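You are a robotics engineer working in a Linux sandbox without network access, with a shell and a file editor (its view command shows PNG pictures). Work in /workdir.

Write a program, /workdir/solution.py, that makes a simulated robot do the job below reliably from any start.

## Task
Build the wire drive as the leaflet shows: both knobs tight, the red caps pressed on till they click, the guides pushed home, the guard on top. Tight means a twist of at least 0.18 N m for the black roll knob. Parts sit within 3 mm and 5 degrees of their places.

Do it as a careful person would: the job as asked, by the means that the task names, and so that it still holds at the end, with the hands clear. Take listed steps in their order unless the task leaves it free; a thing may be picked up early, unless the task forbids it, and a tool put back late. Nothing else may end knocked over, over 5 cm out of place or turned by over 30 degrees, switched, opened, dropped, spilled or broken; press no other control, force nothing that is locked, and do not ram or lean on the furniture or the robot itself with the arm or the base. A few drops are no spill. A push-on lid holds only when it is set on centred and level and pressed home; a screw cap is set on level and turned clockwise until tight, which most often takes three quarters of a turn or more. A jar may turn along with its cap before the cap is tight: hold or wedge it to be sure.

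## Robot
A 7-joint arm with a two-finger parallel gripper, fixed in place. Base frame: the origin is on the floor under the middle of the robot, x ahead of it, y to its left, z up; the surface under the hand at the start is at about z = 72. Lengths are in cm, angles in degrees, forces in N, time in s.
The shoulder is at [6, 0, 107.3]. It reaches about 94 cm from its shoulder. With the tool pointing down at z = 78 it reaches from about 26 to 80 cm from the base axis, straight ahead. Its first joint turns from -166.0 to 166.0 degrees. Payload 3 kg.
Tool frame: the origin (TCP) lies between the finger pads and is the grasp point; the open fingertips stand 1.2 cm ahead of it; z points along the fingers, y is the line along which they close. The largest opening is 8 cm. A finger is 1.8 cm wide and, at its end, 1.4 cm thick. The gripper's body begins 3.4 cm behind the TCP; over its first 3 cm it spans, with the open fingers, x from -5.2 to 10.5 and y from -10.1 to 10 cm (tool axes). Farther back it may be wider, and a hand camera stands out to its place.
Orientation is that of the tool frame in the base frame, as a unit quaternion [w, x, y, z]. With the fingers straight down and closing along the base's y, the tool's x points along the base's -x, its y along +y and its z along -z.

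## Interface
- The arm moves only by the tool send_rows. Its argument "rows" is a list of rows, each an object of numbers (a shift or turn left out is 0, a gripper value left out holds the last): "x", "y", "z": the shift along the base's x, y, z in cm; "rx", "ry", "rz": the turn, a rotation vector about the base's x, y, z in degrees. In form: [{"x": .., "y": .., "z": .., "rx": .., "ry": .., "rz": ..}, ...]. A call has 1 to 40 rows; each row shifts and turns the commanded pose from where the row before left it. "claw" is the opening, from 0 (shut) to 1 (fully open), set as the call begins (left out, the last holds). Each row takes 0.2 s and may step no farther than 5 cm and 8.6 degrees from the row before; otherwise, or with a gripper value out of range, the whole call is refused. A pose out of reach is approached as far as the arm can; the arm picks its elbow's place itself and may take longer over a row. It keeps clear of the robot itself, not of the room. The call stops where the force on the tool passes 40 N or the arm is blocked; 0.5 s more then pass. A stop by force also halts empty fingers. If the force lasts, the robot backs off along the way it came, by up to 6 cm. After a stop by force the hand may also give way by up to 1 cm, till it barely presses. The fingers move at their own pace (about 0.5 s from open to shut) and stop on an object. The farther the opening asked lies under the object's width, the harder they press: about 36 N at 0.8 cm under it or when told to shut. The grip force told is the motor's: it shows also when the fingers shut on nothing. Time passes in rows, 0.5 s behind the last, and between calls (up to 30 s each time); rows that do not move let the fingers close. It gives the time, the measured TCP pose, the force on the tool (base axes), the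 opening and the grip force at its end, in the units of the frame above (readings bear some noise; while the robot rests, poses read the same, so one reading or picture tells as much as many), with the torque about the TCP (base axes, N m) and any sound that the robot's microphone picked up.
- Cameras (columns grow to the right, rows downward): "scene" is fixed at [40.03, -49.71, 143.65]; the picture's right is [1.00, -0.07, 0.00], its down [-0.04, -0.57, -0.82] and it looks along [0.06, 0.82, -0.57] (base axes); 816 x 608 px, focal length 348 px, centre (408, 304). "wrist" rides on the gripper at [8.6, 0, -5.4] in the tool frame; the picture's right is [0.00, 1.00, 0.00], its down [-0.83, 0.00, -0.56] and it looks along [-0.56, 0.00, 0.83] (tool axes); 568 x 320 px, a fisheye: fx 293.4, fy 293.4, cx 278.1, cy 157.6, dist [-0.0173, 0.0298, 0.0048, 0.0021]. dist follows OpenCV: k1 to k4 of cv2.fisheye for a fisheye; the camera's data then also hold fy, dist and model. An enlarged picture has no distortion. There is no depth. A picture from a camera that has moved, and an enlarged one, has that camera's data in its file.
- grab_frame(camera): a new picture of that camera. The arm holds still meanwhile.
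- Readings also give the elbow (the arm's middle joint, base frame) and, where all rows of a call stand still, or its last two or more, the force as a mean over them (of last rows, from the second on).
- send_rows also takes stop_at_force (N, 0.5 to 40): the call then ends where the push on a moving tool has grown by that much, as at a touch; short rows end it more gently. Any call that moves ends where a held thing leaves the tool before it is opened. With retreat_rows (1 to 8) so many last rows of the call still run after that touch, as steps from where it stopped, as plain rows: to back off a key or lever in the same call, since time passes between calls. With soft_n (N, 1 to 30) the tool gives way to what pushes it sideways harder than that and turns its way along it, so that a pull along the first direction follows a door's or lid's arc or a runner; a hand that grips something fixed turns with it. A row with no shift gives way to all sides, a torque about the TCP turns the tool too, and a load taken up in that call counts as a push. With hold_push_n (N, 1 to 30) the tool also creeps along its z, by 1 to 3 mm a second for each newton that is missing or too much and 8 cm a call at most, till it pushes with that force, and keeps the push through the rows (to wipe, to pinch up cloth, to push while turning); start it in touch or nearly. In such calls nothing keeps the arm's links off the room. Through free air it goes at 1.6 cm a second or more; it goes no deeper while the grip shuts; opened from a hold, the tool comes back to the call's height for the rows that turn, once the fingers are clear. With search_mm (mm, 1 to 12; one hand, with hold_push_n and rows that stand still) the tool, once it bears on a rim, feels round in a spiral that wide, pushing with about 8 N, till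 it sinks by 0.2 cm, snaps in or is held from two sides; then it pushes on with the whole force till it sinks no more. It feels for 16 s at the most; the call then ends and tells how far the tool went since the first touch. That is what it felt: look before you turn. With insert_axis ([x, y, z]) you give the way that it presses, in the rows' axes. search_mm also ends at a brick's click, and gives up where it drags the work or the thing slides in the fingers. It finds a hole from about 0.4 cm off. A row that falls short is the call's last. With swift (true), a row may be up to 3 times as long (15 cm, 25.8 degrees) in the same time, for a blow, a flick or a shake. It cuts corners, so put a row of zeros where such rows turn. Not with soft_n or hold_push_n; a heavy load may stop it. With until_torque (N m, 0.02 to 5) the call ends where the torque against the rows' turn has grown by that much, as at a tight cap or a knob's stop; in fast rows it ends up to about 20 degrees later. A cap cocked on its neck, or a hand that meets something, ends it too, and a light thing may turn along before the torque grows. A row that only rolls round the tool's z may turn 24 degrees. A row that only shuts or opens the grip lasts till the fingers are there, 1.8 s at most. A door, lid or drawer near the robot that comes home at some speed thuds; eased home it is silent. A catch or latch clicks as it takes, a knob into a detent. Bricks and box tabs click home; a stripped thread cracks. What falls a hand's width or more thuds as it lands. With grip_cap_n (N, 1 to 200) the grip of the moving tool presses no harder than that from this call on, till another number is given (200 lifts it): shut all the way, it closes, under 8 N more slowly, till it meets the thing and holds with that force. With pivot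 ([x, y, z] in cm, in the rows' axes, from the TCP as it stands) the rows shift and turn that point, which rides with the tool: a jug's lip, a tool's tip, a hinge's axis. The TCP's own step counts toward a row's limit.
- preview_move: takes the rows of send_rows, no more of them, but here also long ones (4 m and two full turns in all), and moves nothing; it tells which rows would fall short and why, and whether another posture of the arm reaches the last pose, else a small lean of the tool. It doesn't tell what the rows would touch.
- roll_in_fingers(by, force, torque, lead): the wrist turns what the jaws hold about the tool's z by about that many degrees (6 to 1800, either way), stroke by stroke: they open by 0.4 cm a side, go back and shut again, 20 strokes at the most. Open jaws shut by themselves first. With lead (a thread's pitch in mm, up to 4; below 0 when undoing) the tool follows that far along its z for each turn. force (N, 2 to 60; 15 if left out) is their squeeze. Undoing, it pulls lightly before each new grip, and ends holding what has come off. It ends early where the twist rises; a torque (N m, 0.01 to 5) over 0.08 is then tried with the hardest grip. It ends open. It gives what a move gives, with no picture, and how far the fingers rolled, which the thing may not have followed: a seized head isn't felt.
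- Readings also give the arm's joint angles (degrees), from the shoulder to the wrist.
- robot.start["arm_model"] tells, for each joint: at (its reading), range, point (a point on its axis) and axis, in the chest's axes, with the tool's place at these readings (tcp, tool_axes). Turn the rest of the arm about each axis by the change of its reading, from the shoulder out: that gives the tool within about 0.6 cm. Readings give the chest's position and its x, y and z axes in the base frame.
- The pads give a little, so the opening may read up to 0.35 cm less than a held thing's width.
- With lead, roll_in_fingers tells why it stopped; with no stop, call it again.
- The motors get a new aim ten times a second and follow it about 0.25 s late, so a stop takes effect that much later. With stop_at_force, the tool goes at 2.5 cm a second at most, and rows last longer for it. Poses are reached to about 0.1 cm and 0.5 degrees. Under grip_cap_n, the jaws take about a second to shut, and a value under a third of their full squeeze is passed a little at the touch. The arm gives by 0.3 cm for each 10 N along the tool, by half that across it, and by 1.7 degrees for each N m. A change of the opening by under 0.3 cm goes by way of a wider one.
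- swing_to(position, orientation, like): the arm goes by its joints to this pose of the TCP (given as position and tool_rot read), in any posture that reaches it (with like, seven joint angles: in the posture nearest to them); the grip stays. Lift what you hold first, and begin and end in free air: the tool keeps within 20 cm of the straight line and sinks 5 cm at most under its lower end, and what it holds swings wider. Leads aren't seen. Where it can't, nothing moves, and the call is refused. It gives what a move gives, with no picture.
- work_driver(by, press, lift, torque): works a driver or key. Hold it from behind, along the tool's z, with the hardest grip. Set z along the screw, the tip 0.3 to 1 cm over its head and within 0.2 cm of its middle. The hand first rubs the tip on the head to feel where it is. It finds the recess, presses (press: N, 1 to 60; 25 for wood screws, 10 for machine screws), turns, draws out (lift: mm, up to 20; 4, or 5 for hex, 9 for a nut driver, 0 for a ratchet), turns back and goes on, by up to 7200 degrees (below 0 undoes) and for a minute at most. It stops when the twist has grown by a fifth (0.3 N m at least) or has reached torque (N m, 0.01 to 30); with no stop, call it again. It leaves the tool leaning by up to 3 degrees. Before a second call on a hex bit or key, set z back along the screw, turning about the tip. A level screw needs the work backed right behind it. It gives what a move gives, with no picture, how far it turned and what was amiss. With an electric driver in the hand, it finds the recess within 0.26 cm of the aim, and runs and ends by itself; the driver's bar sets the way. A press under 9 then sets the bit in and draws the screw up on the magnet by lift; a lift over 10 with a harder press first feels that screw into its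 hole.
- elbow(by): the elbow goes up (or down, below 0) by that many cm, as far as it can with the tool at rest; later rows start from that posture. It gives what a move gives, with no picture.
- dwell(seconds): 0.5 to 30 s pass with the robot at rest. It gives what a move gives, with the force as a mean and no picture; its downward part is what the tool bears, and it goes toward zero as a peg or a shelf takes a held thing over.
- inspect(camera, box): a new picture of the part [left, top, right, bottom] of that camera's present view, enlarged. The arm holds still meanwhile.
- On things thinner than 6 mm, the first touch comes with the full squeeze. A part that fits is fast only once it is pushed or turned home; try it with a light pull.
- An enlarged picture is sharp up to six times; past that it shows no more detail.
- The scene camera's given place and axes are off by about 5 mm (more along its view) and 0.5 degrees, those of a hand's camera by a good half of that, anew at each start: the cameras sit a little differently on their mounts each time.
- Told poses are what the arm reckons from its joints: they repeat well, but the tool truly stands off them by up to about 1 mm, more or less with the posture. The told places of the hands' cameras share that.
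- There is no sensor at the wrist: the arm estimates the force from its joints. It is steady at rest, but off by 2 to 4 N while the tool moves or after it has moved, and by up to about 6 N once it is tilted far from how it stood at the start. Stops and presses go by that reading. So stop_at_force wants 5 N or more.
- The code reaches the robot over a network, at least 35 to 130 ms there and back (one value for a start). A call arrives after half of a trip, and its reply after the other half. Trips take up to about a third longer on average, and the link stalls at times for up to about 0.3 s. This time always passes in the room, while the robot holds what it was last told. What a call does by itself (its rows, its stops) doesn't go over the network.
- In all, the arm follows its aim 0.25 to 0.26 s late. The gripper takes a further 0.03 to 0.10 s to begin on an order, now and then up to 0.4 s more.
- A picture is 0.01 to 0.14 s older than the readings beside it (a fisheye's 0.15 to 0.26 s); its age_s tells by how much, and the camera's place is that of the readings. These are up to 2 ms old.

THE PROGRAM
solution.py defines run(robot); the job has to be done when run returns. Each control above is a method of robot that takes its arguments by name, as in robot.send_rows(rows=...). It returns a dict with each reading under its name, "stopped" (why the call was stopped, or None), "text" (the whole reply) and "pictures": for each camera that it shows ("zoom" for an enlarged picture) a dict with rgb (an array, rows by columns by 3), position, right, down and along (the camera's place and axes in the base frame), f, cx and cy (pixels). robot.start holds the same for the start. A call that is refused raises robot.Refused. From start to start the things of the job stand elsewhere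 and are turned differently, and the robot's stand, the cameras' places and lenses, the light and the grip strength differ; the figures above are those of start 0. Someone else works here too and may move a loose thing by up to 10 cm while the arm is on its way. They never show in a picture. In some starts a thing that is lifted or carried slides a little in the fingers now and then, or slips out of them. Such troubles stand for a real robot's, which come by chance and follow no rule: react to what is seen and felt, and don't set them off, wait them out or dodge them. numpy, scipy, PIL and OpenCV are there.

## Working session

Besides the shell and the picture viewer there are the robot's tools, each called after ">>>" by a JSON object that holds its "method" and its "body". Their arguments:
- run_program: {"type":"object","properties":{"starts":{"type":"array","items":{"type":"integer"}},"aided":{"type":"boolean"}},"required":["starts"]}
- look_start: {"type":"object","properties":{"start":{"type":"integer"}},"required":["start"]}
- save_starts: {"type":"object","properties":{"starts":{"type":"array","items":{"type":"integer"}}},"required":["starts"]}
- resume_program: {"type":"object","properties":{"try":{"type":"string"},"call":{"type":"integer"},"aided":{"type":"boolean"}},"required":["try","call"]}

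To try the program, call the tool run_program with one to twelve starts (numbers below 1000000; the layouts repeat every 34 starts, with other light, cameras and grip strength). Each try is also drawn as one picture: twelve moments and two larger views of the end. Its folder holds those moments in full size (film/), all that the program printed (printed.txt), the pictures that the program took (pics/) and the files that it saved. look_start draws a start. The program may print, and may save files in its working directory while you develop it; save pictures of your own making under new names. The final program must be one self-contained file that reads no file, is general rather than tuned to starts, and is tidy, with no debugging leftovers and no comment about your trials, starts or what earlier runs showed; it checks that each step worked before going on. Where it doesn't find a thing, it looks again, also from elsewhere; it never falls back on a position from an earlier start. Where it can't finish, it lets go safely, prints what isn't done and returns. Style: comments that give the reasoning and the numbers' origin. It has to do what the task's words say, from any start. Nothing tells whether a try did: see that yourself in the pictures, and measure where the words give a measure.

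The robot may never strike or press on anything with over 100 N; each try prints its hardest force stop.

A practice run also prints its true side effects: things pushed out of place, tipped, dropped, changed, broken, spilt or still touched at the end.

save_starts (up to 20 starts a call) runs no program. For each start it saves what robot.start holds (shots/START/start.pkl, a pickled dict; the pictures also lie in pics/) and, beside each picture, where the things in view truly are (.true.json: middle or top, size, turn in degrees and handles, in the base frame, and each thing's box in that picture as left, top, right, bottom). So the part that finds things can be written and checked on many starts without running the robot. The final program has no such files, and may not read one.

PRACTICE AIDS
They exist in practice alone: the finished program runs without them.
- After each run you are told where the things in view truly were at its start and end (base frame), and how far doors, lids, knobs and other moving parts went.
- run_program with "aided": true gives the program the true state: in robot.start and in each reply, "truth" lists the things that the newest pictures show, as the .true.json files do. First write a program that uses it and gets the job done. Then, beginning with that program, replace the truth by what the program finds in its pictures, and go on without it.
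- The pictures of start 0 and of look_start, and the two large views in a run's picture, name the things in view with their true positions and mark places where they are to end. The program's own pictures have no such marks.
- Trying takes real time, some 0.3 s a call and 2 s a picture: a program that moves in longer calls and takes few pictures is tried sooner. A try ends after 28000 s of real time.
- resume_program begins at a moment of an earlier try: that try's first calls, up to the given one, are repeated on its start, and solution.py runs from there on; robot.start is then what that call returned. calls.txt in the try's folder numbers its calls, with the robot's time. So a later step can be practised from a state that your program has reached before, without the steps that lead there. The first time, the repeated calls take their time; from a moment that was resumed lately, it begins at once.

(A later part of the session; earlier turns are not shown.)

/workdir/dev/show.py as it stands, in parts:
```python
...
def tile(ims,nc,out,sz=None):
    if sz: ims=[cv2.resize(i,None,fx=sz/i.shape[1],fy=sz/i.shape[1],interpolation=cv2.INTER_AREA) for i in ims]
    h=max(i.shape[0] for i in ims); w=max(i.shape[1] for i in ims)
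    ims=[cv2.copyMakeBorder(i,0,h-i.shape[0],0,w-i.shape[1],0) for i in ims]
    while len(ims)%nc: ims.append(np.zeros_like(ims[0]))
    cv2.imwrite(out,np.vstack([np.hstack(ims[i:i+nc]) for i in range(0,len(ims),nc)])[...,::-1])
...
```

```bash
cd /workdir && cat src/20_view.py src/50_arm.py
```

```text
# ---------------------------------------------------------------------------
# Pictures
# ---------------------------------------------------------------------------

class View:
    """One picture with its camera. `tool` is the hand's pose for wrist pictures."""

    def __init__(self, picture, tool=None):
        self.rgb = picture["rgb"]
        self.f, self.centre = picture["f"], np.array([picture["cx"], picture["cy"]])
        self.fisheye = picture.get("dist")
        axes = np.array([picture[k] for k in ("right", "down", "along")], float).T
        self.told = self.camera = Pose(picture["position"], Rotation.from_matrix(axes).as_matrix())
        self.tool = tool
        self.size = np.array(self.rgb.shape[1::-1])

    def remounted(self, correction):
        """Corrects the camera's told place by a pose given in the tool frame."""
        self.camera = self.tool * correction * self.tool.inverse() * self.told
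        return self

    @property
    def eye(self):
        return self.camera.p

    def pixels(self, points):
        q = self.camera.local(points)
        if self.fisheye is None:
            return self.centre + self.f * q[..., :2] / np.maximum(q[..., 2:], 1e-3)
        angle = np.arctan2(np.linalg.norm(q[..., :2], axis=-1), q[..., 2])
        bent = angle * (1 + sum(k * angle ** (2 * i + 2) for i, k in enumerate(self.fisheye)))
        return self.centre + self.f * bent[..., None] * unit(q[..., :2])

    def inside(self, pixels, border=3):
        return ((pixels > border) & (pixels < self.size - 1 - border)).all(-1)

    def on_plane(self, pixels, z):
        """Where the rays of an undistorted picture meet the level plane at z."""
        q = (np.asarray(pixels, float) - self.centre) / self.f
        rays = np.concatenate([q, np.ones_like(q[..., :1])], -1) @ self.camera.R.T
        return self.eye + rays * (z - self.eye[2]) / np.minimum(rays[..., 2:], -1e-3)

    def scale(self, point):
        """Pixels per cm at that point."""
        return self.f / max(self.camera.local(point)[2], 1.0)

    @cached_property
    def smooth(self):
        # The root evens out contrast, so that edges between dark faces count too.
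        return cv2.GaussianBlur(np.sqrt(self.rgb.astype(np.float32) + 4), (0, 0), 1.0)

    def project_edges(self, edges):
        """Pixels of edge samples and the edges' normals in the picture."""
        at = self.pixels(edges[..., :3])
        along = unit(self.pixels(edges[..., :3] + 0.01 * edges[..., 3:]) - at)
        return at, along[..., ::-1] * [1, -1]

    def find_edges(self, at, normal, reach):
        """Distance along each normal to the best edge within reach, and its strength."""
        steps = np.arange(-reach - 1, reach + 1.01, 0.5)
        across = at[:, None] + steps[:, None] * normal[:, None]
        along = (normal[:, ::-1] * [1, -1])[:, None]
        profile = np.mean([sample(self.smooth, across + k * along, cv2.INTER_CUBIC) for k in (-2, 0, 2)], 0)
        slope = np.linalg.norm(profile[:, 2:] - profile[:, :-2], axis=2)
        mid = slope[:, 1:-1]
        merit = ((mid >= slope[:, 2:]) & (mid > slope[:, :-2])) * mid * np.exp(-(steps[2:-2] / reach) ** 2)
        rows, best = np.arange(len(at)), merit.argmax(1)
        before, peak, after = (slope[rows, best + k] for k in range(3))
        fine = np.clip(0.25 * (before - after) / np.minimum(before - 2 * peak + after, -1e-6), -0.25, 0.25)
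        return steps[best + 2] + fine, peak * (merit.max(1) > 0)


def sample(image, pixels, how=cv2.INTER_LINEAR):
    """The image's values at a two-dimensional array of pixels."""
    return cv2.remap(image, np.clip(pixels, -9, 9999).astype(np.float32), None, how, borderMode=cv2.BORDER_REPLICATE)


# ---------------------------------------------------------------------------
# The arm
# ---------------------------------------------------------------------------

DOWN = np.diag([-1.0, 1.0, -1.0])      # fingers down, the camera looking towards +x
ROW_SHIFT, ROW_TURN, MAX_ROWS = 4.5, 8.3, 40    # just inside the limits of send_rows
FULL_OPENING = 8.0


def tool_axes(yaw, pitch=0.0, roll=0.0):
    """Fingers down and the camera looking along yaw; pitch > 0 lifts the camera."""
    return turn(EZ * yaw) @ turn(EY * pitch) @ turn(EX * roll) @ DOWN


def tool_yaw(R):
    return heading(R[:, 1]) - 90


class Kinematics:
    """The arm's joints, to tell what it can reach and where its wrist then is."""

    def __init__(self, start):
        model = start["arm_model"]
        chest = Pose(start["chest position"], np.array(start["chest axes"]).T)
        self.at, self.limits = np.array(model["at"]), np.array(model["range"])
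        self.points = chest(model["point"])
        self.axes = unit(np.array(model["axis"])) @ chest.R.T
        self.tool = chest * Pose(model["tcp"], np.array(model["tool_axes"]).T)
        self.shoulder = self.points[1]

    def bearing(self, point):
        return heading(point - self.shoulder)

    def radius(self, point):
        return np.hypot(*(point - self.shoulder)[:2])

    def twist(self, pose):
        """The tool's yaw, unwrapped so that the last joint stays within its range,
        whose middle is 45 degrees left of the arm's own bearing."""
        middle = self.bearing(pose.p) + 45
        return middle + wrap(tool_yaw(pose.R) - middle)

    def forward(self, q):
        R, p = np.tile(np.eye(3), (len(q), 1, 1)), np.zeros((len(q), 3))
        points, axes = [], []
        for j in range(7):
            points.append(R @ self.points[j] + p)
            axes.append(R @ self.axes[j])
            R = R @ turn((q[:, j, None] - self.at[j]) * self.axes[j])
            p = points[-1] - R @ self.points[j]
        return R @ self.tool.p + p, R @ self.tool.R, np.stack(points, 1), np.stack(axes, 1)

    def solve(self, poses):
        """For each pose: whether it is in easy reach, and the wrist's and elbow's places."""
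        goal_p, goal_R = np.array([t.p for t in poses]), np.array([t.R for t in poses])
        # Begin elbow-up, in the upright plane through the goal.
        q = np.array([[self.bearing(t.p), 30, 0, 100, 0, 50, self.bearing(t.p) - self.twist(t)] for t in poses])
        low, high = self.limits[:, 0] + 4, self.limits[:, 1] - 4
        low[3] = 38     # at 27 degrees the elbow is stretched straight
        ease = np.array([1, 1, 0.4, 1, 1, 1, 1])    # keeps the elbow from swinging out
        for _ in range(30):
            p, R, points, axes = self.forward(q)
            miss = np.c_[goal_p - p, 20 * np.radians(turn_vector(goal_R @ R.transpose(0, 2, 1)))]
            J = np.concatenate([np.cross(axes, p[:, None] - points), 20 * axes], 2) * ease[:, None]
            pull = np.linalg.solve(J.transpose(0, 2, 1) @ J + np.eye(6), miss[..., None])
            step = np.degrees((J @ pull)[..., 0]) * ease
            q = np.clip(q + step / np.maximum(1, abs(step).max(1, keepdims=True) / 15), low, high)
        return np.linalg.norm(miss, axis=1) < 0.15, points[:, 5], points[:, 3]


class Arm:
    """Sends the rows, and keeps the latest readings and the commanded pose."""

    def __init__(self, robot):
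        self.robot = robot
        self.joints = Kinematics(robot.start)
        self.read(robot.start)
        self.aim = self.pose
        self.lens = View(robot.start["pictures"]["wrist"])
        self.lens.camera = self.pose.inverse() * self.lens.told      # kept in the tool frame
        self.mount = Pose()
        self.sounds = []

    def read(self, reply):
        w, x, y, z = reply["tool_rot"]
        self.pose = Pose(reply["position"], Rotation.from_quat([x, y, z, w]).as_matrix())
        self.force = np.array(reply.get("mean force", reply["wrist_force"]))
        self.opening = reply["opening"]
        self.reply = reply

    def call(self, control, aim=None, **arguments):
        """Runs a control. Rows count from the commanded pose, which is `aim` if all went
        as sent. Otherwise it is reckoned from the measured pose and the arm's give."""
        self.read(getattr(self.robot, control)(**arguments))
        give = self.pose.R @ (self.force @ self.pose.R * [0.015, 0.015, 0.03])
        felt = self.pose.shifted(-give if np.linalg.norm(self.force) > 3.5 else 0)
        if aim is None or self.reply["stopped"] or np.linalg.norm(aim.p - felt.p) > 0.3:
            self.aim = felt
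        else:
            # Joint friction scatters single readings, so they are only blended in.
            self.aim = blend(aim, felt, 0.2)
        return self.reply

    def between(self, a, b, step=ROW_SHIFT):
        """Poses from a to b, one for each row, turning the way the last joint allows."""
        yaw_a, yaw_b = self.joints.twist(a), self.joints.twist(b)
        lean_a = turn(-EZ * yaw_a) @ a.R
        lean = turn_vector(turn(-EZ * yaw_b) @ b.R @ lean_a.T)
        n = int(np.ceil(max(1, np.linalg.norm(b.p - a.p) / step,
                            np.hypot(yaw_b - yaw_a, np.linalg.norm(lean)) * 1.1 / ROW_TURN)))
        return [Pose(a.p + f * (b.p - a.p), turn(EZ * (yaw_a + f * (yaw_b - yaw_a))) @ turn(f * lean) @ lean_a)
                for f in np.arange(1, n + 1) / n]

    def rows(self, poses):
        steps = [np.r_[b.p - a.p, turn_vector(b.R @ a.R.T)] for a, b in zip([self.aim] + poses, poses)]
        return [dict(zip(("x", "y", "z", "rx", "ry", "rz"), step.tolist())) for step in steps]

    def move(self, *goals, step=ROW_SHIFT, settle=0, **options):
        """Goes through the goals in straight lines. True unless it was stopped."""
        poses = []
        for a, b in zip((self.aim,) + goals, goals):
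            poses += self.between(a, b, step)
        poses += [goals[-1]] * settle
        rows = self.rows(poses)
        for i in range(0, len(rows), MAX_ROWS):
            if self.call("send_rows", poses[i:i + MAX_ROWS][-1], rows=rows[i:i + MAX_ROWS], **options)["stopped"]:
                return False
        return True

    def set_opening(self, width, **options):
        claw = float(np.clip(width / FULL_OPENING, 0, 1))
        self.call("send_rows", self.aim, rows=[{}], claw=claw, **options)
        return self.opening

    def picture(self, point, radius):
        """An enlarged wrist picture of what lies within `radius` of the point."""
        target = self.pose.local(point)
        half = max(self.lens.f * np.arctan(radius / np.linalg.norm(target - self.lens.eye)), self.lens.size[0] / 12)
        middle = np.clip(self.lens.pixels(target), 20, self.lens.size - 20)
        # The box has to stay within the frame; the enlargement is square about its middle.
        half = np.minimum(half, np.minimum(middle, self.lens.size - middle))
        reply = self.robot.inspect(camera="wrist", box=np.r_[middle - half, middle + half].tolist())
        return View(reply["pictures"]["zoom"], self.pose).remounted(self.mount)


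def blend(a, b, share):
    return Pose(a.p + share * (b.p - a.p), turn(share * turn_vector(b.R @ a.R.T)) @ a.R)
```

```bash
cd /workdir && cat dev/idh.py dev/idf.py dev/collect.py dev/show.py dev/grid.py dev/tab2.py
```

```text
import sys,glob; sys.path.insert(0,'dev')
from base0 import *
from scipy.optimize import least_squares
from scipy.ndimage import map_coordinates
def seg(a,b,n):
    a,b=np.array(a,float),np.array(b,float); t=(np.arange(n)+.5)/n*.9+.05
    return np.c_[a+t[:,None]*(b-a),np.tile(b-a,(n,1))]
def poly(pts,z,n):
    return np.vstack([seg([*pts[i],z],[*pts[(i+1)%len(pts)],z],n) for i in range(len(pts))])
def rect(x0,x1,y0,y1,z,n): return poly([(x0,y0),(x1,y0),(x1,y1),(x0,y1)],z,n)
def ring(x,y,z,r,n):
    t=np.arange(n)*2*np.pi/n
    return np.c_[x+r*np.cos(t),y+r*np.sin(t),z+0*t,-np.sin(t),np.cos(t),0*t]
def limbs(x,y,r,z0,z1,eye,n):
    d=eye[:2]-[x,y]; a=np.arctan2(d[1],d[0]); b=np.arccos(min(1,r/np.hypot(*d)))
    return np.vstack([seg([x+r*np.cos(t),y+r*np.sin(t),z0],[x+r*np.cos(t),y+r*np.sin(t),z1],n) for t in(a-b,a+b)])
def hidden(P,eye,cyls,boxes):
    D=eye-P; L=np.linalg.norm(D,axis=1); D=D/L[:,None]; D=np.where(abs(D)<1e-9,1e-9,D); h=np.zeros(len(P),bool); e=.015
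    for x,y,r,z0,z1 in cyls:
        o=P[:,:2]-[x,y]; a=(D[:,:2]**2).sum(1); b=(o*D[:,:2]).sum(1); q=b*b-a*((o**2).sum(1)-(r-e)**2); s=np.sqrt(np.maximum(q,0))
        t0,t1=(z0+e-P[:,2])/D[:,2],(z1-e-P[:,2])/D[:,2]
        h|=(q>0)&(np.maximum.reduce([(-b-s)/a,np.minimum(t0,t1),0*a])<np.minimum((-b+s)/a,np.maximum(t0,t1)))
    for lo,hi in boxes:
        t0,t1=(np.array(lo)+e-P)/D,(np.array(hi)-e-P)/D
        h|=np.maximum(np.minimum(t0,t1).max(1),0)<np.maximum(t0,t1).min(1)
    return h
def find(c,uv,nr,rad):
    if 'g' not in c: c['g']=cv2.GaussianBlur(np.sqrt(c['rgb'].astype(np.float32)+4),(0,0),1.0)
    s=np.arange(-rad-1,rad+1.01,.5); tg=np.c_[-nr[:,1],nr[:,0]]
    pr=0
    for k in(-2,0,2):
        g=(uv[:,None]+k*tg[:,None]+s[None,:,None]*nr[:,None]).astype(np.float32)
        pr=pr+cv2.remap(c['g'],g[...,0],g[...,1],cv2.INTER_CUBIC,borderMode=cv2.BORDER_REPLICATE)/3
    m=np.linalg.norm(pr[:,2:]-pr[:,:-2],axis=2); s=s[1:-1]
    pk=(m[:,1:-1]>=m[:,2:])&(m[:,1:-1]>m[:,:-2])
    sc=np.where(pk,m[:,1:-1]*np.exp(-(s[1:-1]/rad)**2),0); j=sc.argmax(1)+1; i=np.arange(len(m))
    a,b,d=m[i,j-1],m[i,j],m[i,j+1]
    return s[j]+.25*(a-d)/np.minimum(a-2*b+d,-1e-6), np.where(sc.max(1)>0,b,0)
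def camfix(c,he):
    if 'R' not in c: return c
    d=dict(c); R=c['R']; M=R@Rot.from_rotvec(he[3:],degrees=True).as_matrix()@R.T
    d['position']=c['position']+R@he[:3]
    for k in('right','down','along'): d[k]=M@c[k]
    return d
def ident(V,model,par,free,pose,rads,out,viewsig=(.03,.03),hesig=(.3,.3),he0=np.zeros(6),posesig=None):
    names=list(free); nv=len(V)
    x=np.r_[pose,he0,np.zeros(6*nv),[par[k] for k in names]]; x0=x.copy(); npose=len(pose)
    def setup(x,i):
        p=dict(par); p.update(zip(names,x[npose+6+6*nv:]))
        c=camfix(V[i],x[npose:npose+6]+x[npose+6+6*i:npose+12+6*i])
        R=Rz(x[3])@(Rot.from_rotvec([x[4],x[5],0],degrees=True).as_matrix() if npose>4 else np.eye(3)); t=x[:3]
        eye=R.T@(c['position']-t); E,cy,bx=model(p,eye,V[i])
        return c,R,t,eye,E,cy,bx
    for rad in rads:
        obs=[]
        for i in range(nv):
            c,R,t,eye,E,cy,bx=setup(x,i)
            P=E[:,:3]@R.T+t; uv=project(c,P); d=project(c,P+.001*E[:,3:]@R.T)-uv; d/=np.linalg.norm(d,axis=1)[:,None]+1e-12; nr=np.c_[d[:,1],-d[:,0]]
            h,w=c['rgb'].shape[:2]
            ok=~hidden(E[:,:3],eye,cy,bx)&(uv>3).all(1)&(uv<[w-4,h-4]).all(1)
            off,st=find(V[i],uv,nr,rad); ok&=st>.1
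            obs.append((ok,(uv+off[:,None]*nr)[ok],nr[ok],np.minimum(st[ok]/.4,1)))
        def resv(x,i):
            ok,q,nr,w=obs[i]; c,R,t,eye,E,_,_=setup(x,i)
            return ((project(c,E[ok,:3]@R.T+t)-q)*nr).sum(1)*w
        for it in range(2):
            A=np.zeros((len(x),len(x))); b=np.zeros(len(x)); rr=[]
            for i in range(nv):
                r=resv(x,i); idx=list(range(npose+6))+list(range(npose+6+6*i,npose+12+6*i))+list(range(npose+6+6*nv,len(x)))
                J=np.zeros((len(r),len(x)))
                for k in idx:
                    if npose+6<=k<npose+6+6*nv: J[:,k]=J[:,npose+(k-npose-6)%6]; continue
                    y=x.copy(); y[k]+=1e-4; J[:,k]=(resv(y,i)-r)/1e-4
                W=1/(1+(r/(rad/4))**2)**2; A+=J.T@(J*W[:,None]); b+=J.T@(W*r); rr.append(r)
            sig=np.r_[posesig if posesig is not None else [9]*npose,[hesig[0]]*3,[hesig[1]]*3,([viewsig[0]]*3+[viewsig[1]]*3)*nv,[.3]*len(names)]
            A+=np.diag(9/sig**2); b+=9*(x-x0)/sig**2
            x=x-np.linalg.solve(A,b)
        print(rad,np.median(abs(np.concatenate(rr))).round(2),x[:npose+6].round(3))
    print({k:round(float(v),3) for k,v in zip(names,x[npose+6+6*nv:])})
    for i in range(nv):
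        c,R,t,eye,E,cy,bx=setup(x,i); im=cv2.resize(c['rgb'],None,fx=2,fy=2,interpolation=cv2.INTER_CUBIC)
        uv=project(c,E[:,:3]@R.T+t)[~hidden(E[:,:3],eye,cy,bx)]
        for u in uv:
            if abs(u).max()<3000: cv2.circle(im,tuple(((u*2+.5)*16).astype(int).tolist()),20,(255,0,0),-1,cv2.LINE_AA,4)
        cv2.imwrite(f'v/{out}{i}.png',im[...,::-1])
    return x,x[npose+6:npose+6+6*nv].reshape(-1,6)
HP=dict(pw=8.5,ph=5.5,pt=.8,sy=.0,sw=.88,sh=.58,hx=3.4,hy=-2.,haf=.6,hz=1.25,st=2.6,sr=.21,sR=.3,ay=2.,ax=3.4,fr=1.,fz=.4,ar=.5,az=1.6,a2=.4,at=2.7,atr=.3,
 b0=6.1,b1=7.5,bw=1.2,by=0,bz=2.,qx=7.2,qy=4.1,qr=.6,qz=4.8,pz=5.9,pr=.2,pR=.35,wz=1.0,wr=.42,wy=0,
 x0=-1.9,x1=1.7,x2=2.5,ya=-4.8,aw=.115,ah=.45,i0=-3.66,i1=-3.46,n0=-3.24,n1=-2.43,t0=-5.25,t1=-4.3,ha=30,hb=30,
 kw=8.5,kh=5.5,kz=-5.8,ky=0)
def hmodel(p,eye,c):
    g=type('o',(),p); E=[rect(-g.pw,g.pw,-g.ph,g.ph,0,20),rect(-g.sw,g.sw,g.sy-g.sh,g.sy+g.sh,0,8),rect(-g.pw,g.pw,-g.ph,g.ph,-g.pt,10),rect(-g.kw,g.kw,g.ky-g.kh,g.ky+g.kh,g.kz,14)]
    cy=[]; bx=[((-g.pw,-g.ph,-g.pt),(g.pw,g.ph,0))]
    for a,b,n in [((g.x0,g.ya-g.aw),(g.x1,g.ya-g.aw),15),((g.x0,g.ya+g.aw),(g.x1,g.ya+g.aw),15),((g.x0,g.ya-.05),(g.x0,g.ya+.05),2),((g.x1,g.ya+g.ah),(g.x2,g.ya),6),((g.x1,g.ya-g.ah),(g.x2,g.ya),6),((g.x1,g.ya+g.ah-.1),(g.x1,g.ya+g.aw+.05),2),((g.x1,g.ya-g.ah+.1),(g.x1,g.ya-g.aw-.05),2)]+[((x,g.t0),(x,g.t1),6) for x in(g.i0,g.i1,g.n0,g.n1)]+[((g.i0+.06,y),(g.i1-.06,y),2) for y in (g.t0,g.t1)]:
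        E.append(seg([*a,0],[*b,0],n))
    for s in(-1,1):
        an=np.radians((g.ha if s<0 else g.hb)+60*np.arange(6)); hp=np.c_[s*g.hx+g.haf/.866*np.cos(an),g.hy+g.haf/.866*np.sin(an)]
        E+=[poly(hp,g.hz,3),ring(s*g.hx,g.hy,g.st,g.sr,12),limbs(s*g.hx,g.hy,g.sR,1.8,2.4,eye,3)]+[seg([*q,.1],[*q,1.1],3) for q in hp]
        cy+=[(s*g.hx,g.hy,g.haf,0,g.hz),(s*g.hx,g.hy,g.sR,0,g.st-.1)]
        x=s*g.ax; E+=[ring(x,g.ay,g.fz,g.fr,24),ring(x,g.ay,g.at,g.atr,12),ring(x,g.ay,g.az,g.ar,12),limbs(x,g.ay,g.ar,.5,1.4,eye,3),limbs(x,g.ay,g.a2,1.8,2.4,eye,3)]
        cy+=[(x,g.ay,g.fr,0,g.fz),(x,g.ay,g.ar,0,g.az),(x,g.ay,g.a2,0,g.at-.15)]
        x0,x1=sorted((s*g.b0,s*g.b1)); E+=[rect(x0,x1,g.by-g.bw,g.by+g.bw,g.bz,6)]+[seg([x,y,0],[x,y,g.bz],5) for x in(x0,x1) for y in(g.by-g.bw,g.by+g.bw)]
        bx.append(((x0,g.by-g.bw,0),(x1,g.by+g.bw,g.bz)))
        t=np.arange(16)*np.pi/8
        for x in(x0,x1): E.append(np.c_[x+0*t,g.wy+g.wr*np.cos(t),g.wz+g.wr*np.sin(t),0*t,-np.sin(t),np.cos(t)])
        for u in(-1,1):
            x,y=s*g.qx,u*g.qy; E+=[ring(x,y,g.qz,g.qr,20),limbs(x,y,g.qr,0,g.qz,eye,8)]; cy.append((x,y,g.qr,0,g.qz))
            if s==u: E+=[ring(x,y,g.pz,g.pr,10),limbs(x,y,g.pR,g.qz+.1,g.qz+.6,eye,3)]; cy.append((x,y,g.pR,0,g.pz-.4))
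    return np.vstack(E),cy,bx
if __name__=='__main__':
    R='runs/006_start2/'
    ns=['t0','t1']+[f'h{i}' for i in range(7)]
    V=[pickle.load(open(R+n+'.pkl','rb')) for n in ns]
    o=np.array([53.6,22.1,78.2])+Rz(-46)@[0,-2.85,0]
    x,v=ident(V,hmodel,HP,[k for k in HP if k not in('pw',)],[*o,-46.3],[14,10,8,6,4,3,3],'i')
    print(v.round(3))
import sys; sys.path.insert(0,'dev')
from idh import *
np.set_printoptions(suppress=True,precision=3,linewidth=150)
HP.update(ph=5.5,pt=1.0,sw=.835,sh=.535,hy=-2.03,hz=1.33,sr=.18,ay=2.03,az=1.7,at=2.48,atr=.29,b0=6.0,b1=7.4,bz=2.15,qy=4.2,qz=5.,pz=6.,pr=.175,wr=.46,x0=-1.79,x1=1.82,x2=2.68,ya=-4.807,aw=.117,ah=.482,i0=-3.70,i1=-3.5,n0=-3.23,n1=-2.43,t0=-5.26,t1=-4.32,kh=6.1,kw=8.5,kz=-5.8)
HE={}
import io,contextlib
for s in [36,37,42,44,46,52]:
    D=pickle.load(open(f'data/{s}.pkl','rb')); H=[t for t in D['truth'] if 'housing' in t['name']][0]
    o=np.array(H['centre'])+Rz(H['yaw'])@[0,-2.85,.1]
    V=[D[k] for k in ['h0','h1','h2','h3'] if k in D]
    b=io.StringIO()
    with contextlib.redirect_stdout(b):
        x,v=ident(V,hmodel,HP,[],[*o,H['yaw']],[14,10,8,6,4],'i')
        x,v=ident(V,hmodel,HP,[k for k in HP if k not in('pw','qx','qy')],x[:4],[6,4,3,3],'i',he0=x[4:10])
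    HE[s]=x[4:10]; P=eval(b.getvalue().splitlines()[-1]); HE[s,'P']=P
    c=D['start']['pictures']['wrist']; R0=q2R(D['start']['tool_rot'])
    print(s,x[:4],x[4:10],'told',R0.T@(c['position']-D['start']['position']), 'viewres',abs(v[:,:3]).max().round(3))
Ps=[HE[k] for k in HE if isinstance(k,tuple)]
print(' '.join(f"{k}={np.median([p[k] for p in Ps]):.3f}({np.std([p[k] for p in Ps])*1000:.0f})" for k in Ps[0]))
pickle.dump(HE,open('data/he.pk','wb'))

import pickle,time
def run(robot):
    arm=Arm(robot); K=arm.joints; T=robot.start['truth']; D={'truth':list(T),'start':robot.start}
    def shot(name,P,r):
        v=arm.picture(P,r); D[name]=dict(rgb=v.rgb,f=v.f,cx=v.centre[0],cy=v.centre[1],position=v.told.p,right=v.told.R[:,0],down=v.told.R[:,1],along=v.told.R[:,2],tcp=arm.pose.p,R=arm.pose.R,q=arm.reply['joint angles'],opening=arm.opening,P=P)
        for t in arm.reply.get('truth',[]):
            if not any(t['name']==u['name'] and t['centre']==u['centre'] for u in D['truth']): D['truth'].append(t)
    def go(cands,**kw):
        ok=K.solve(cands)[0]
        if not ok.any(): print('unreachable',cands[0].p); return False
        g=cands[int(np.argmax(ok))]
        if not arm.move(g,settle=1,**kw) or np.linalg.norm(arm.pose.p-g.p)>.3: print('short',g.p,arm.pose.p,arm.reply['stopped'],arm.reply['joint angles'])
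        return True
    def aimed(P,d,yaw,pitch=0):
        R=tool_axes(yaw,pitch); return Pose(P-R@(arm.lens.eye+d*arm.lens.camera.axis),R)
    G=[t for t in T if t['name']=='amber guard'][0]; ty=round(G['yaw']/45)*45
    F=level([*G['centre'][:2],72],ty)*Pose([-22,-7,0])
    for i,(u,v) in enumerate([(-22,-11),(-22,10),(0,10),(0,-11),(24,-11),(24,10)]):
        P=F([u,v,0])
        go([aimed(P,d,ty+90+dy,p) for dy in (0,-20,20,-45,45,-90,90) for p in (20,10,0,-10) for d in (38,)])
        shot(f's{i}',P,24)
    H=[t for t in T if 'housing' in t['name']][0]; c=level(H['centre'],H['yaw'])([0,-2.85,1])
    for i,dy in enumerate([0,90,180,-90]):
        if go([aimed(c,22,K.bearing(c)+dy+e,p) for p in(0,15) for e in (0,-20,20)]): shot(f'h{i}',c,9.5)
        if i==0:
            arm.set_opening(4); shot('f4',arm.pose([0,0,.3]),3.8)
            arm.set_opening(8); shot('f8',arm.pose([0,0,.3]),6.5)
    i=0
    for t in sorted(D['truth'],key=lambda t:K.bearing(np.array(t['centre']))):
        if not any(k in t['name'] for k in ['washer','roll','guide','amber','knob','cap']) or 'board' in t['name']: continue
        c=np.array(t['centre']); b=K.bearing(c); out=turn(EZ*b)@EX
        for j,dy in enumerate([0,70] if i%2 else [70,0]):
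            if j and not (t['tilt'] or 'block' in t['name']): continue
            if go([Pose([*(c-k*out)[:2],89.5],tool_axes(b+dy)) for k in [max(0,c@(F.R[:,1])-F.p@F.R[:,1]-12)+e for e in (0,3,6,9,12,-4,-8)]]):
                shot(f'p{i:02d}_{j}',c,3.6 if 'amber' not in t['name'] else 10.5); D[f'p{i:02d}_{j}']['thing']=t
        i+=1
    pickle.dump(D,open('data.pkl','wb'))
import sys,pickle,cv2,numpy as np
def tile(ims,nc,out,sz=None):
    if sz: ims=[cv2.resize(i,None,fx=sz/i.shape[1],fy=sz/i.shape[1],interpolation=cv2.INTER_AREA) for i in ims]
    h=max(i.shape[0] for i in ims); w=max(i.shape[1] for i in ims)
    ims=[cv2.copyMakeBorder(i,0,h-i.shape[0],0,w-i.shape[1],0) for i in ims]
    while len(ims)%nc: ims.append(np.zeros_like(ims[0]))
    cv2.imwrite(out,np.vstack([np.hstack(ims[i:i+nc]) for i in range(0,len(ims),nc)])[...,::-1])
def label(im,t,s=.6):
    im=np.ascontiguousarray(im).copy(); cv2.putText(im,t,(4,int(28*s)),0,s,(255,0,0),1 if s<.8 else 2); return im
if __name__=='__main__':
    ims=[]
    for a in sys.argv[3:]:
        s,ks=a.split(':'); D=pickle.load(open(f'/workdir/data/{s}.pkl','rb'))
        for k in ks.split(','): ims.append(label(D[k]['rgb'],s+k))
    tile(ims,int(sys.argv[1]),'/workdir/v/a.png',int(sys.argv[2]))
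import sys,cv2,numpy as np
out,nc,sz=sys.argv[1],int(sys.argv[2]),int(sys.argv[3])
ims=[]
for n in sys.argv[4:]:
    im=cv2.imread(n); f=sz/im.shape[1]
    im=cv2.resize(im,None,fx=f,fy=f,interpolation=cv2.INTER_AREA if f<1 else cv2.INTER_CUBIC)
    cv2.putText(im,n.split('/')[-1][:-4],(4,16),0,.5,(0,0,255),1); ims.append(im)
h=max(i.shape[0] for i in ims); w=max(i.shape[1] for i in ims)
ims=[cv2.copyMakeBorder(i,0,h-i.shape[0],0,w-i.shape[1],0) for i in ims]
while len(ims)%nc: ims.append(np.zeros_like(ims[0]))
cv2.imwrite(out,np.vstack([np.hstack(ims[i:i+nc]) for i in range(0,len(ims),nc)]))
import json, numpy as np, pickle
def truth(s):
    th={}
    for c in ['scene','wrist']:
        for t in json.load(open(f'shots/{s}/pics/000_{c}.true.json'))['things']:
            th[(t['name'],tuple(t['centre']))]=t
    return list(th.values())
if __name__=='__main__':
  for s in range(34):
    th=truth(s)
    odd=[(t['name'].split()[0][:3]+t['name'].split()[-1],t['tilt'],t['centre'][2]) for t in th if t['tilt']!=0 and 'let guide' not in t['name']]
    parts=[t for t in th if not any(k in t['name'] for k in ['board','shirt','housing','guard'])]
    P=np.array([t['centre'][:2] for t in parts]); d=np.linalg.norm(P[:,None]-P[None],axis=2)+np.eye(len(P))*99
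    i,j=np.unravel_index(d.argmin(),d.shape)
    print(s,len(parts),odd,'| closest',round(d.min(),1),parts[i]['name'],'/',parts[j]['name'])
```

```bash
cd /workdir && python3 - <<'E'
import pickle
D=pickle.load(open('data/44.pkl','rb'))
for t in D['truth'][:40]: print(t)
print([ (k,D[k]['thing']['name']) for k in D if k[0]=='p'])
print(D['start'].keys())
E
python3 dev/show.py 3 560 44:s0,s1,s2,s3,s4,s5
```

```text
{'name': 'wire drive housing', 'centre': [14.3, 59.2, 78.1], 'size': [17.0, 17.8, 12.2], 'yaw': -11.0, 'tilt': 0, 'foot_top_z': [72.0, 84.2]}
{'name': 'brass thrust washer', 'centre': [-12.7, 50.5, 74.2], 'size': [2.8, 2.8, 0.4], 'yaw': 0.0, 'tilt': 0, 'foot_top_z': [74.0, 74.4]}
{'name': 'blue drive roll', 'centre': [-8.2, 64.1, 73.8], 'size': [4.0, 3.9, 1.2], 'yaw': -38.0, 'tilt': 0, 'foot_top_z': [73.2, 74.4]}
{'name': 'black pressure roll', 'centre': [25.3, 76.9, 72.6], 'size': [4.0, 4.0, 1.2], 'yaw': 8.0, 'tilt': 0, 'foot_top_z': [72.0, 73.2]}
{'name': 'brass thrust washer', 'centre': [-4.3, 50.5, 74.2], 'size': [2.8, 2.8, 0.4], 'yaw': 0.0, 'tilt': 0, 'foot_top_z': [74.0, 74.4]}
{'name': 'blue drive roll', 'centre': [-17.4, 76.5, 72.6], 'size': [4.0, 3.9, 1.2], 'yaw': 72.0, 'tilt': 0, 'foot_top_z': [72.0, 73.2]}
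{'name': 'black pressure roll', 'centre': [36.9, 47.0, 73.5], 'size': [4.0, 4.0, 1.2], 'yaw': 178.0, 'tilt': 31, 'foot_top_z': [72.0, 75.1]}
{'name': 'white inlet guide', 'centre': [-12.3, 70.6, 73.9], 'size': [1.5, 1.5, 4.3], 'yaw': 90.0, 'tilt': 90, 'foot_top_z': [73.1, 74.8]}
{'name': 'brass outlet guide', 'centre': [37.0, 57.1, 73.9], 'size': [1.5, 1.5, 4.3], 'yaw': -92.0, 'tilt': 90, 'foot_top_z': [73.1, 74.8]}
{'name': 'brass guide block', 'centre': [0.6, 46.0, 73.9], 'size': [1.6, 1.0, 3.8], 'yaw': -171.0, 'tilt': 0, 'foot_top_z': [72.0, 75.8]}
{'name': 'amber guard', 'centre': [37.6, 68.0, 75.2], 'size': [16.4, 10.4, 2.4], 'yaw': -2.0, 'tilt': 0, 'foot_top_z': [74.0, 76.4]}
{'name': 'black roll knob', 'centre': [4.3, 49.8, 73.3], 'size': [2.6, 2.6, 2.8], 'yaw': 87.0, 'tilt': 90, 'foot_top_z': [71.5, 75.1]}
{'name': 'red axle cap', 'centre': [26.5, 45.7, 72.7], 'size': [1.8, 1.8, 1.4], 'yaw': -75.0, 'tilt': 0, 'foot_top_z': [72.0, 73.3]}
{'name': 'black roll knob', 'centre': [12.0, 76.2, 73.4], 'size': [2.6, 2.6, 2.8], 'yaw': 121.0, 'tilt': 0, 'foot_top_z': [72.0, 74.8]}
{'name': 'red axle cap', 'centre': [42.9, 43.6, 72.7], 'size': [1.8, 1.8, 1.4], 'yaw': 70.0, 'tilt': 180, 'foot_top_z': [72.0, 73.3]}
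{'name': 'roll board', 'centre': [-8.5, 60.5, 73.3], 'size': [17.0, 27.0, 2.6], 'yaw': 0.0, 'tilt': 0, 'foot_top_z': [72.0, 74.6]}
{'name': 'wire drive leaflet', 'centre': [12.8, 95.4, 85.3], 'size': [42.0, 19.3, 26.5], 'yaw': -13.0, 'tilt': 0, 'foot_top_z': [72.0, 98.5]}
{'name': 'guard board', 'centre': [37.3, 61.0, 73.1], 'size': [17.0, 27.0, 2.3], 'yaw': -2.0, 'tilt': 0, 'foot_top_z': [72.0, 74.3]}
[('p00_0', 'red axle cap'), ('p00_1', 'red axle cap'), ('p01_0', 'black pressure roll'), ('p01_1', 'black pressure roll'), ('p02_0', 'brass outlet guide'), ('p02_1', 'brass outlet guide'), ('p03_0', 'amber guard'), ('p04_0', 'red axle cap'), ('p05_0', 'black pressure roll'), ('p06_0', 'black roll knob'), ('p07_0', 'black roll knob'), ('p07_1', 'black roll knob'), ('p08_0', 'brass guide block'), ('p08_1', 'brass guide block'), ('p09_0', 'brass thrust washer'), ('p10_0', 'blue drive roll'), ('p11_0', 'white inlet guide'), ('p11_1', 'white inlet guide'), ('p12_0', 'blue drive roll'), ('p13_0', 'brass thrust washer')]
dict_keys(['stopped', 'text', 't', 'position', 'tool_rot', 'wrist_force', 'moment', 'opening', 'finger_force', 'joint angles', 'elbow', 'chest position', 'chest axes', 'truth', 'pictures', 'arm_model'])
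```

View /workdir/v/a.png

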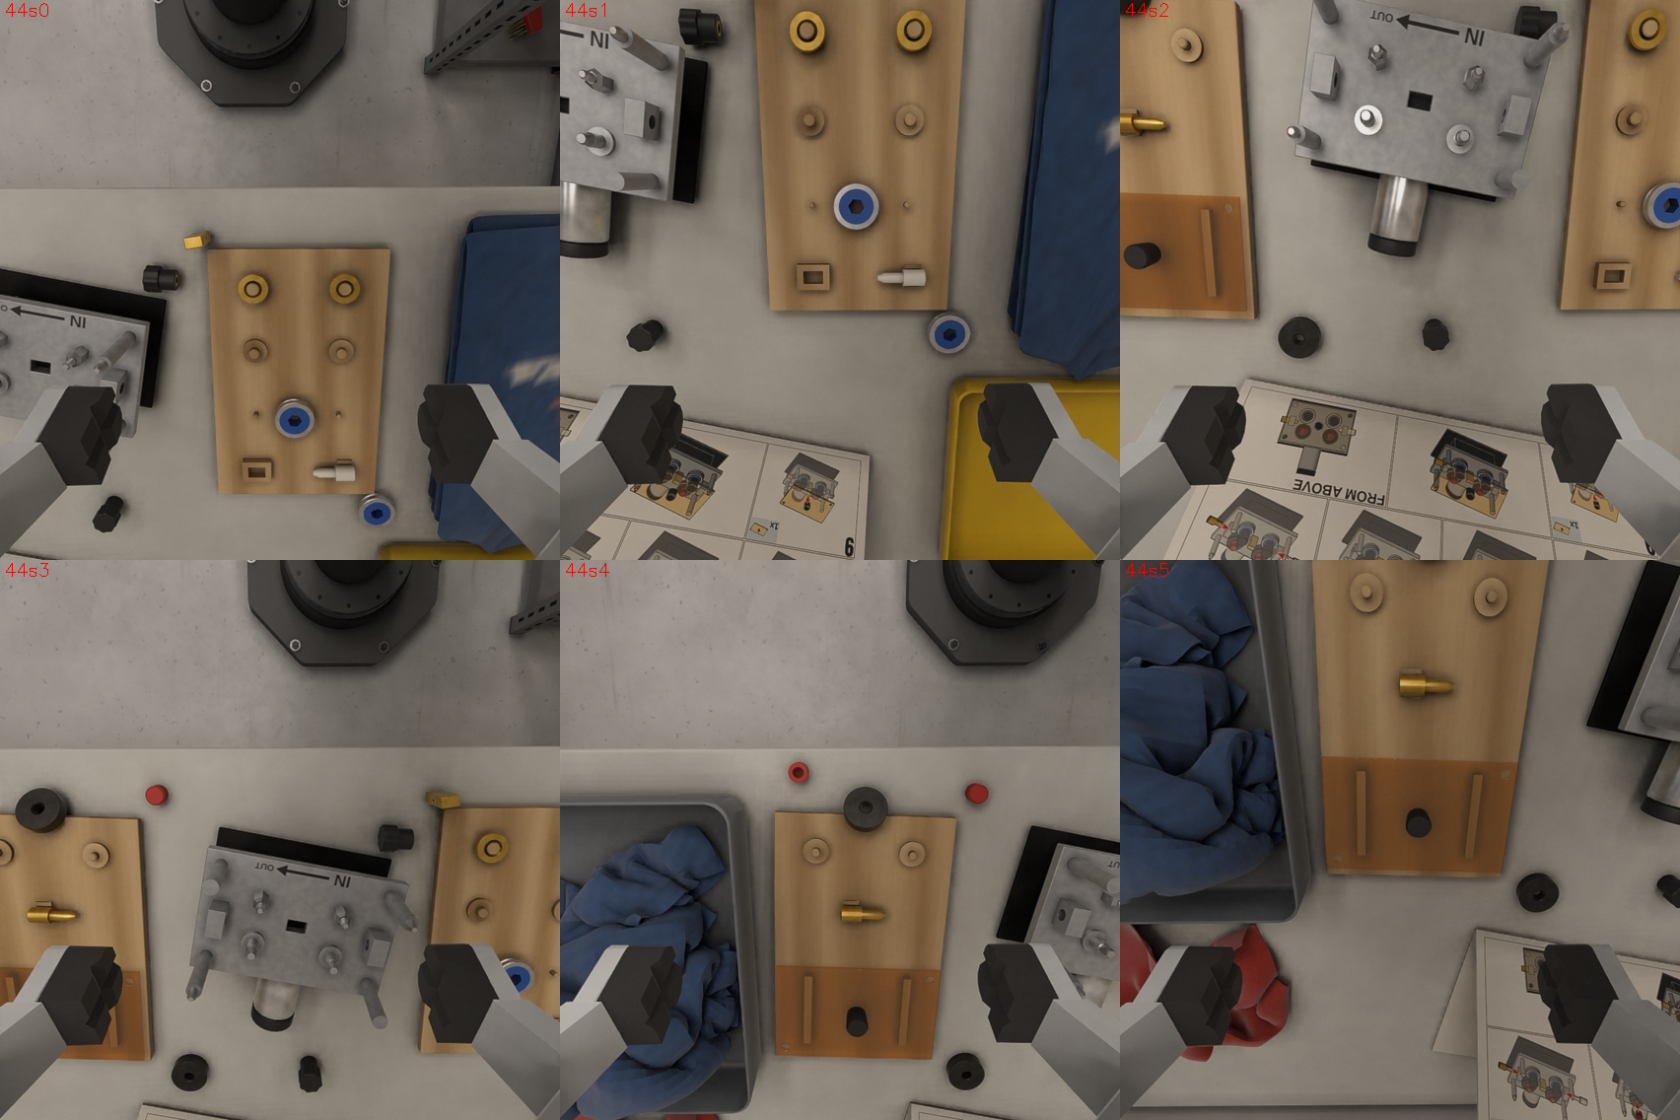

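View /workdir/start0/pics/000_scene.png

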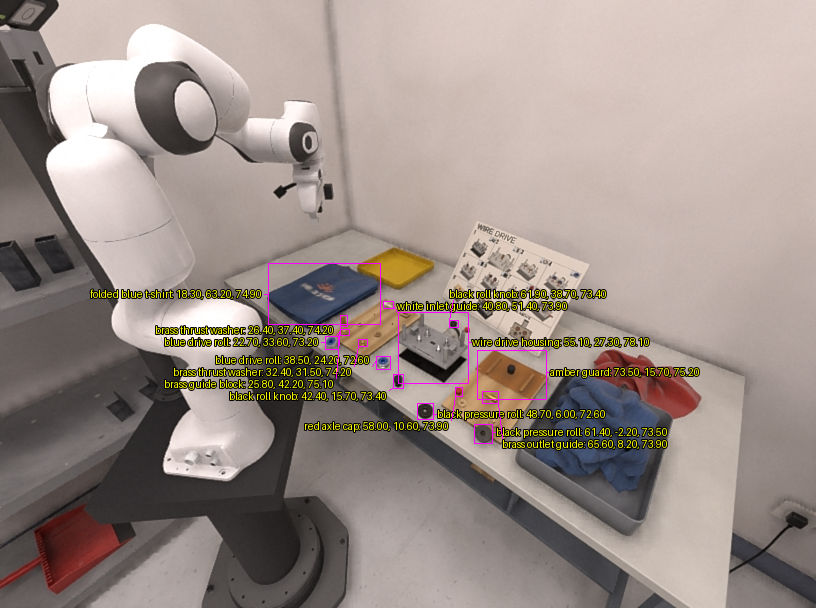

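```bash
cd /workdir && python3 dev/show.py 5 330 44:p00_0,p00_1,p01_0,p01_1,p02_0,p02_1,p03_0,p04_0,p05_0,p06_0,p07_0,p07_1,p08_0,p08_1,p09_0,p10_0,p11_0,p11_1,p12_0,f4
```

```text
(no output)
```

View /workdir/v/a.png

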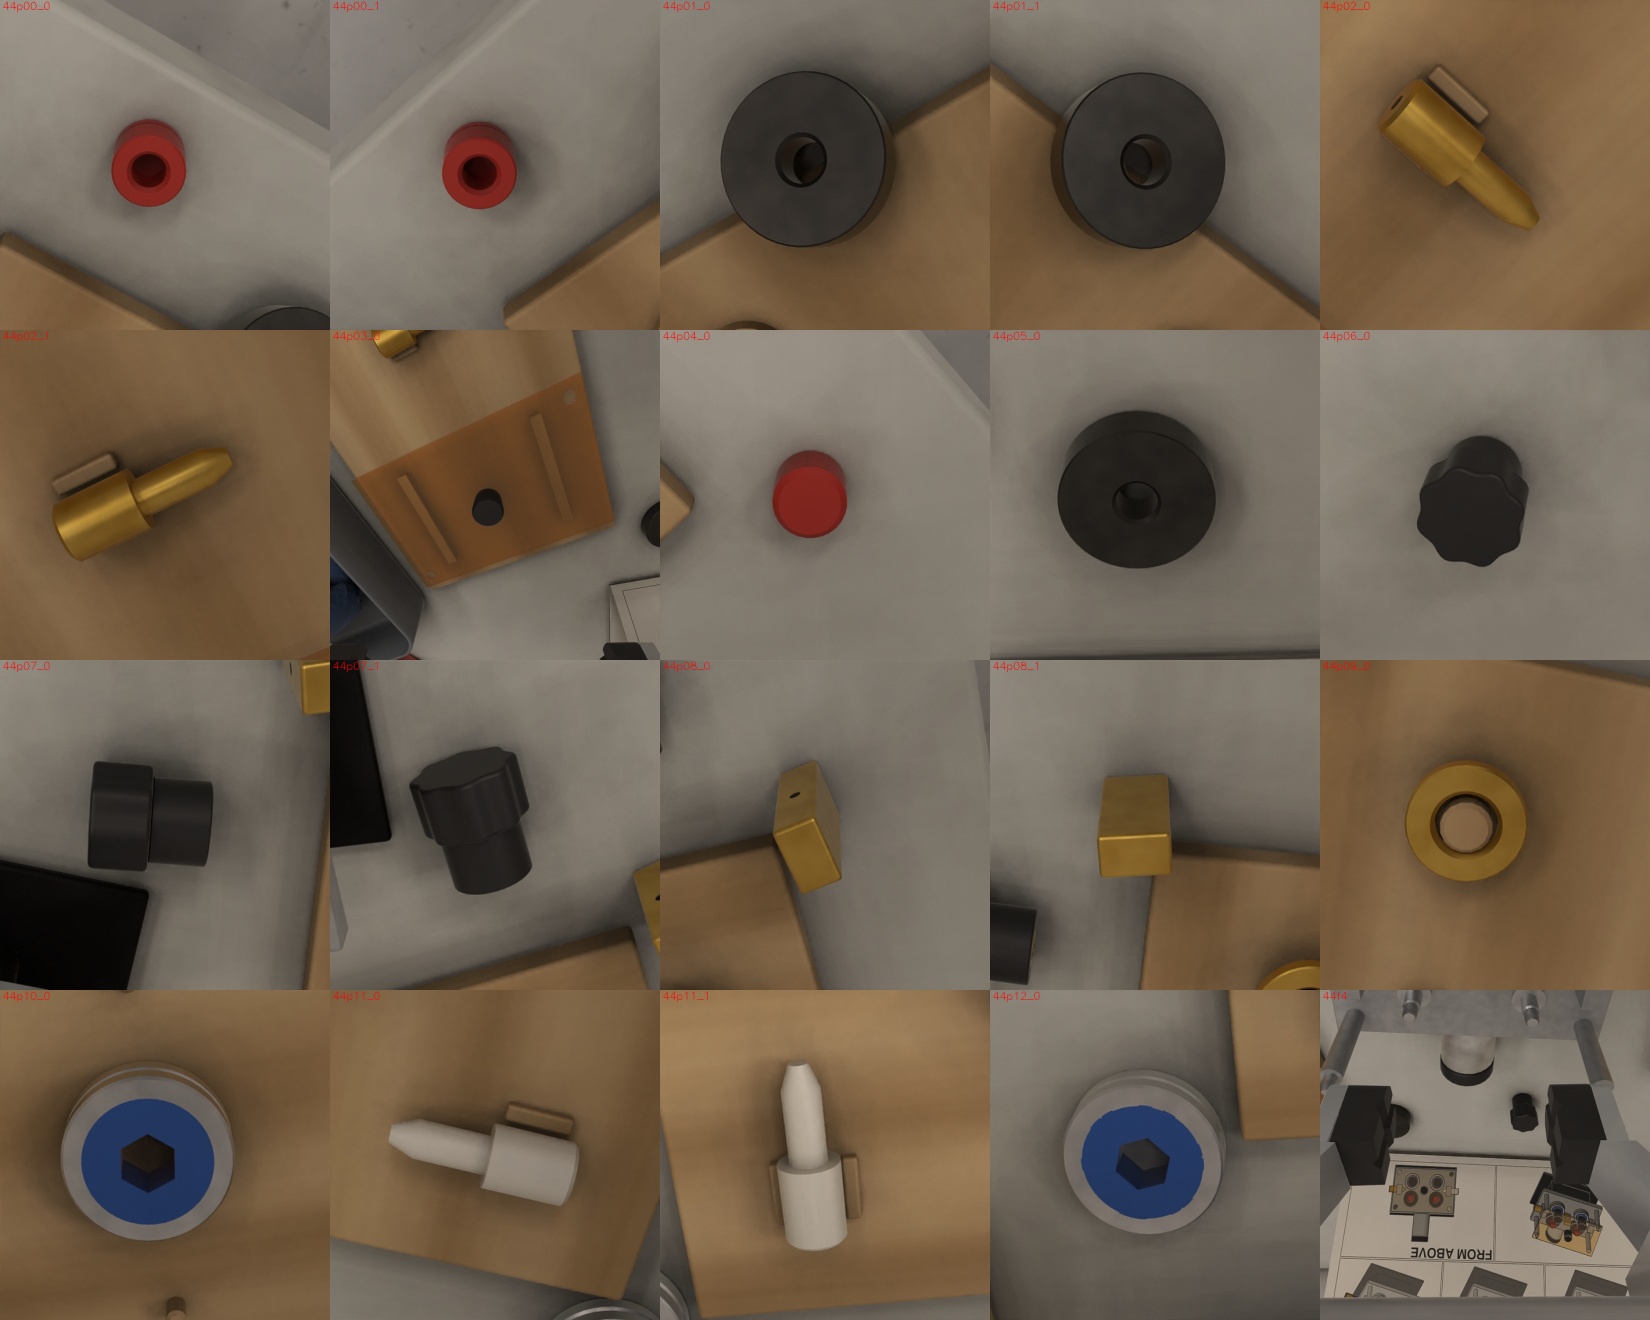

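```bash
cd /workdir && python3 - <<'E'
import sys; sys.path.insert(0,'dev')
from show import *
ims=[]
for s,k in [(44,'f4'),(37,'f8')]:
    im=pickle.load(open(f'data/{s}.pkl','rb'))[k]['rgb']
    im=(255*(im/255.)**.55).astype(np.uint8)
    ims.append(cv2.resize(im[130:420],None,fx=2.8,fy=2.8,interpolation=cv2.INTER_CUBIC))
tile(ims,1,'v/a.png')
E
```

```text
(no output)
```

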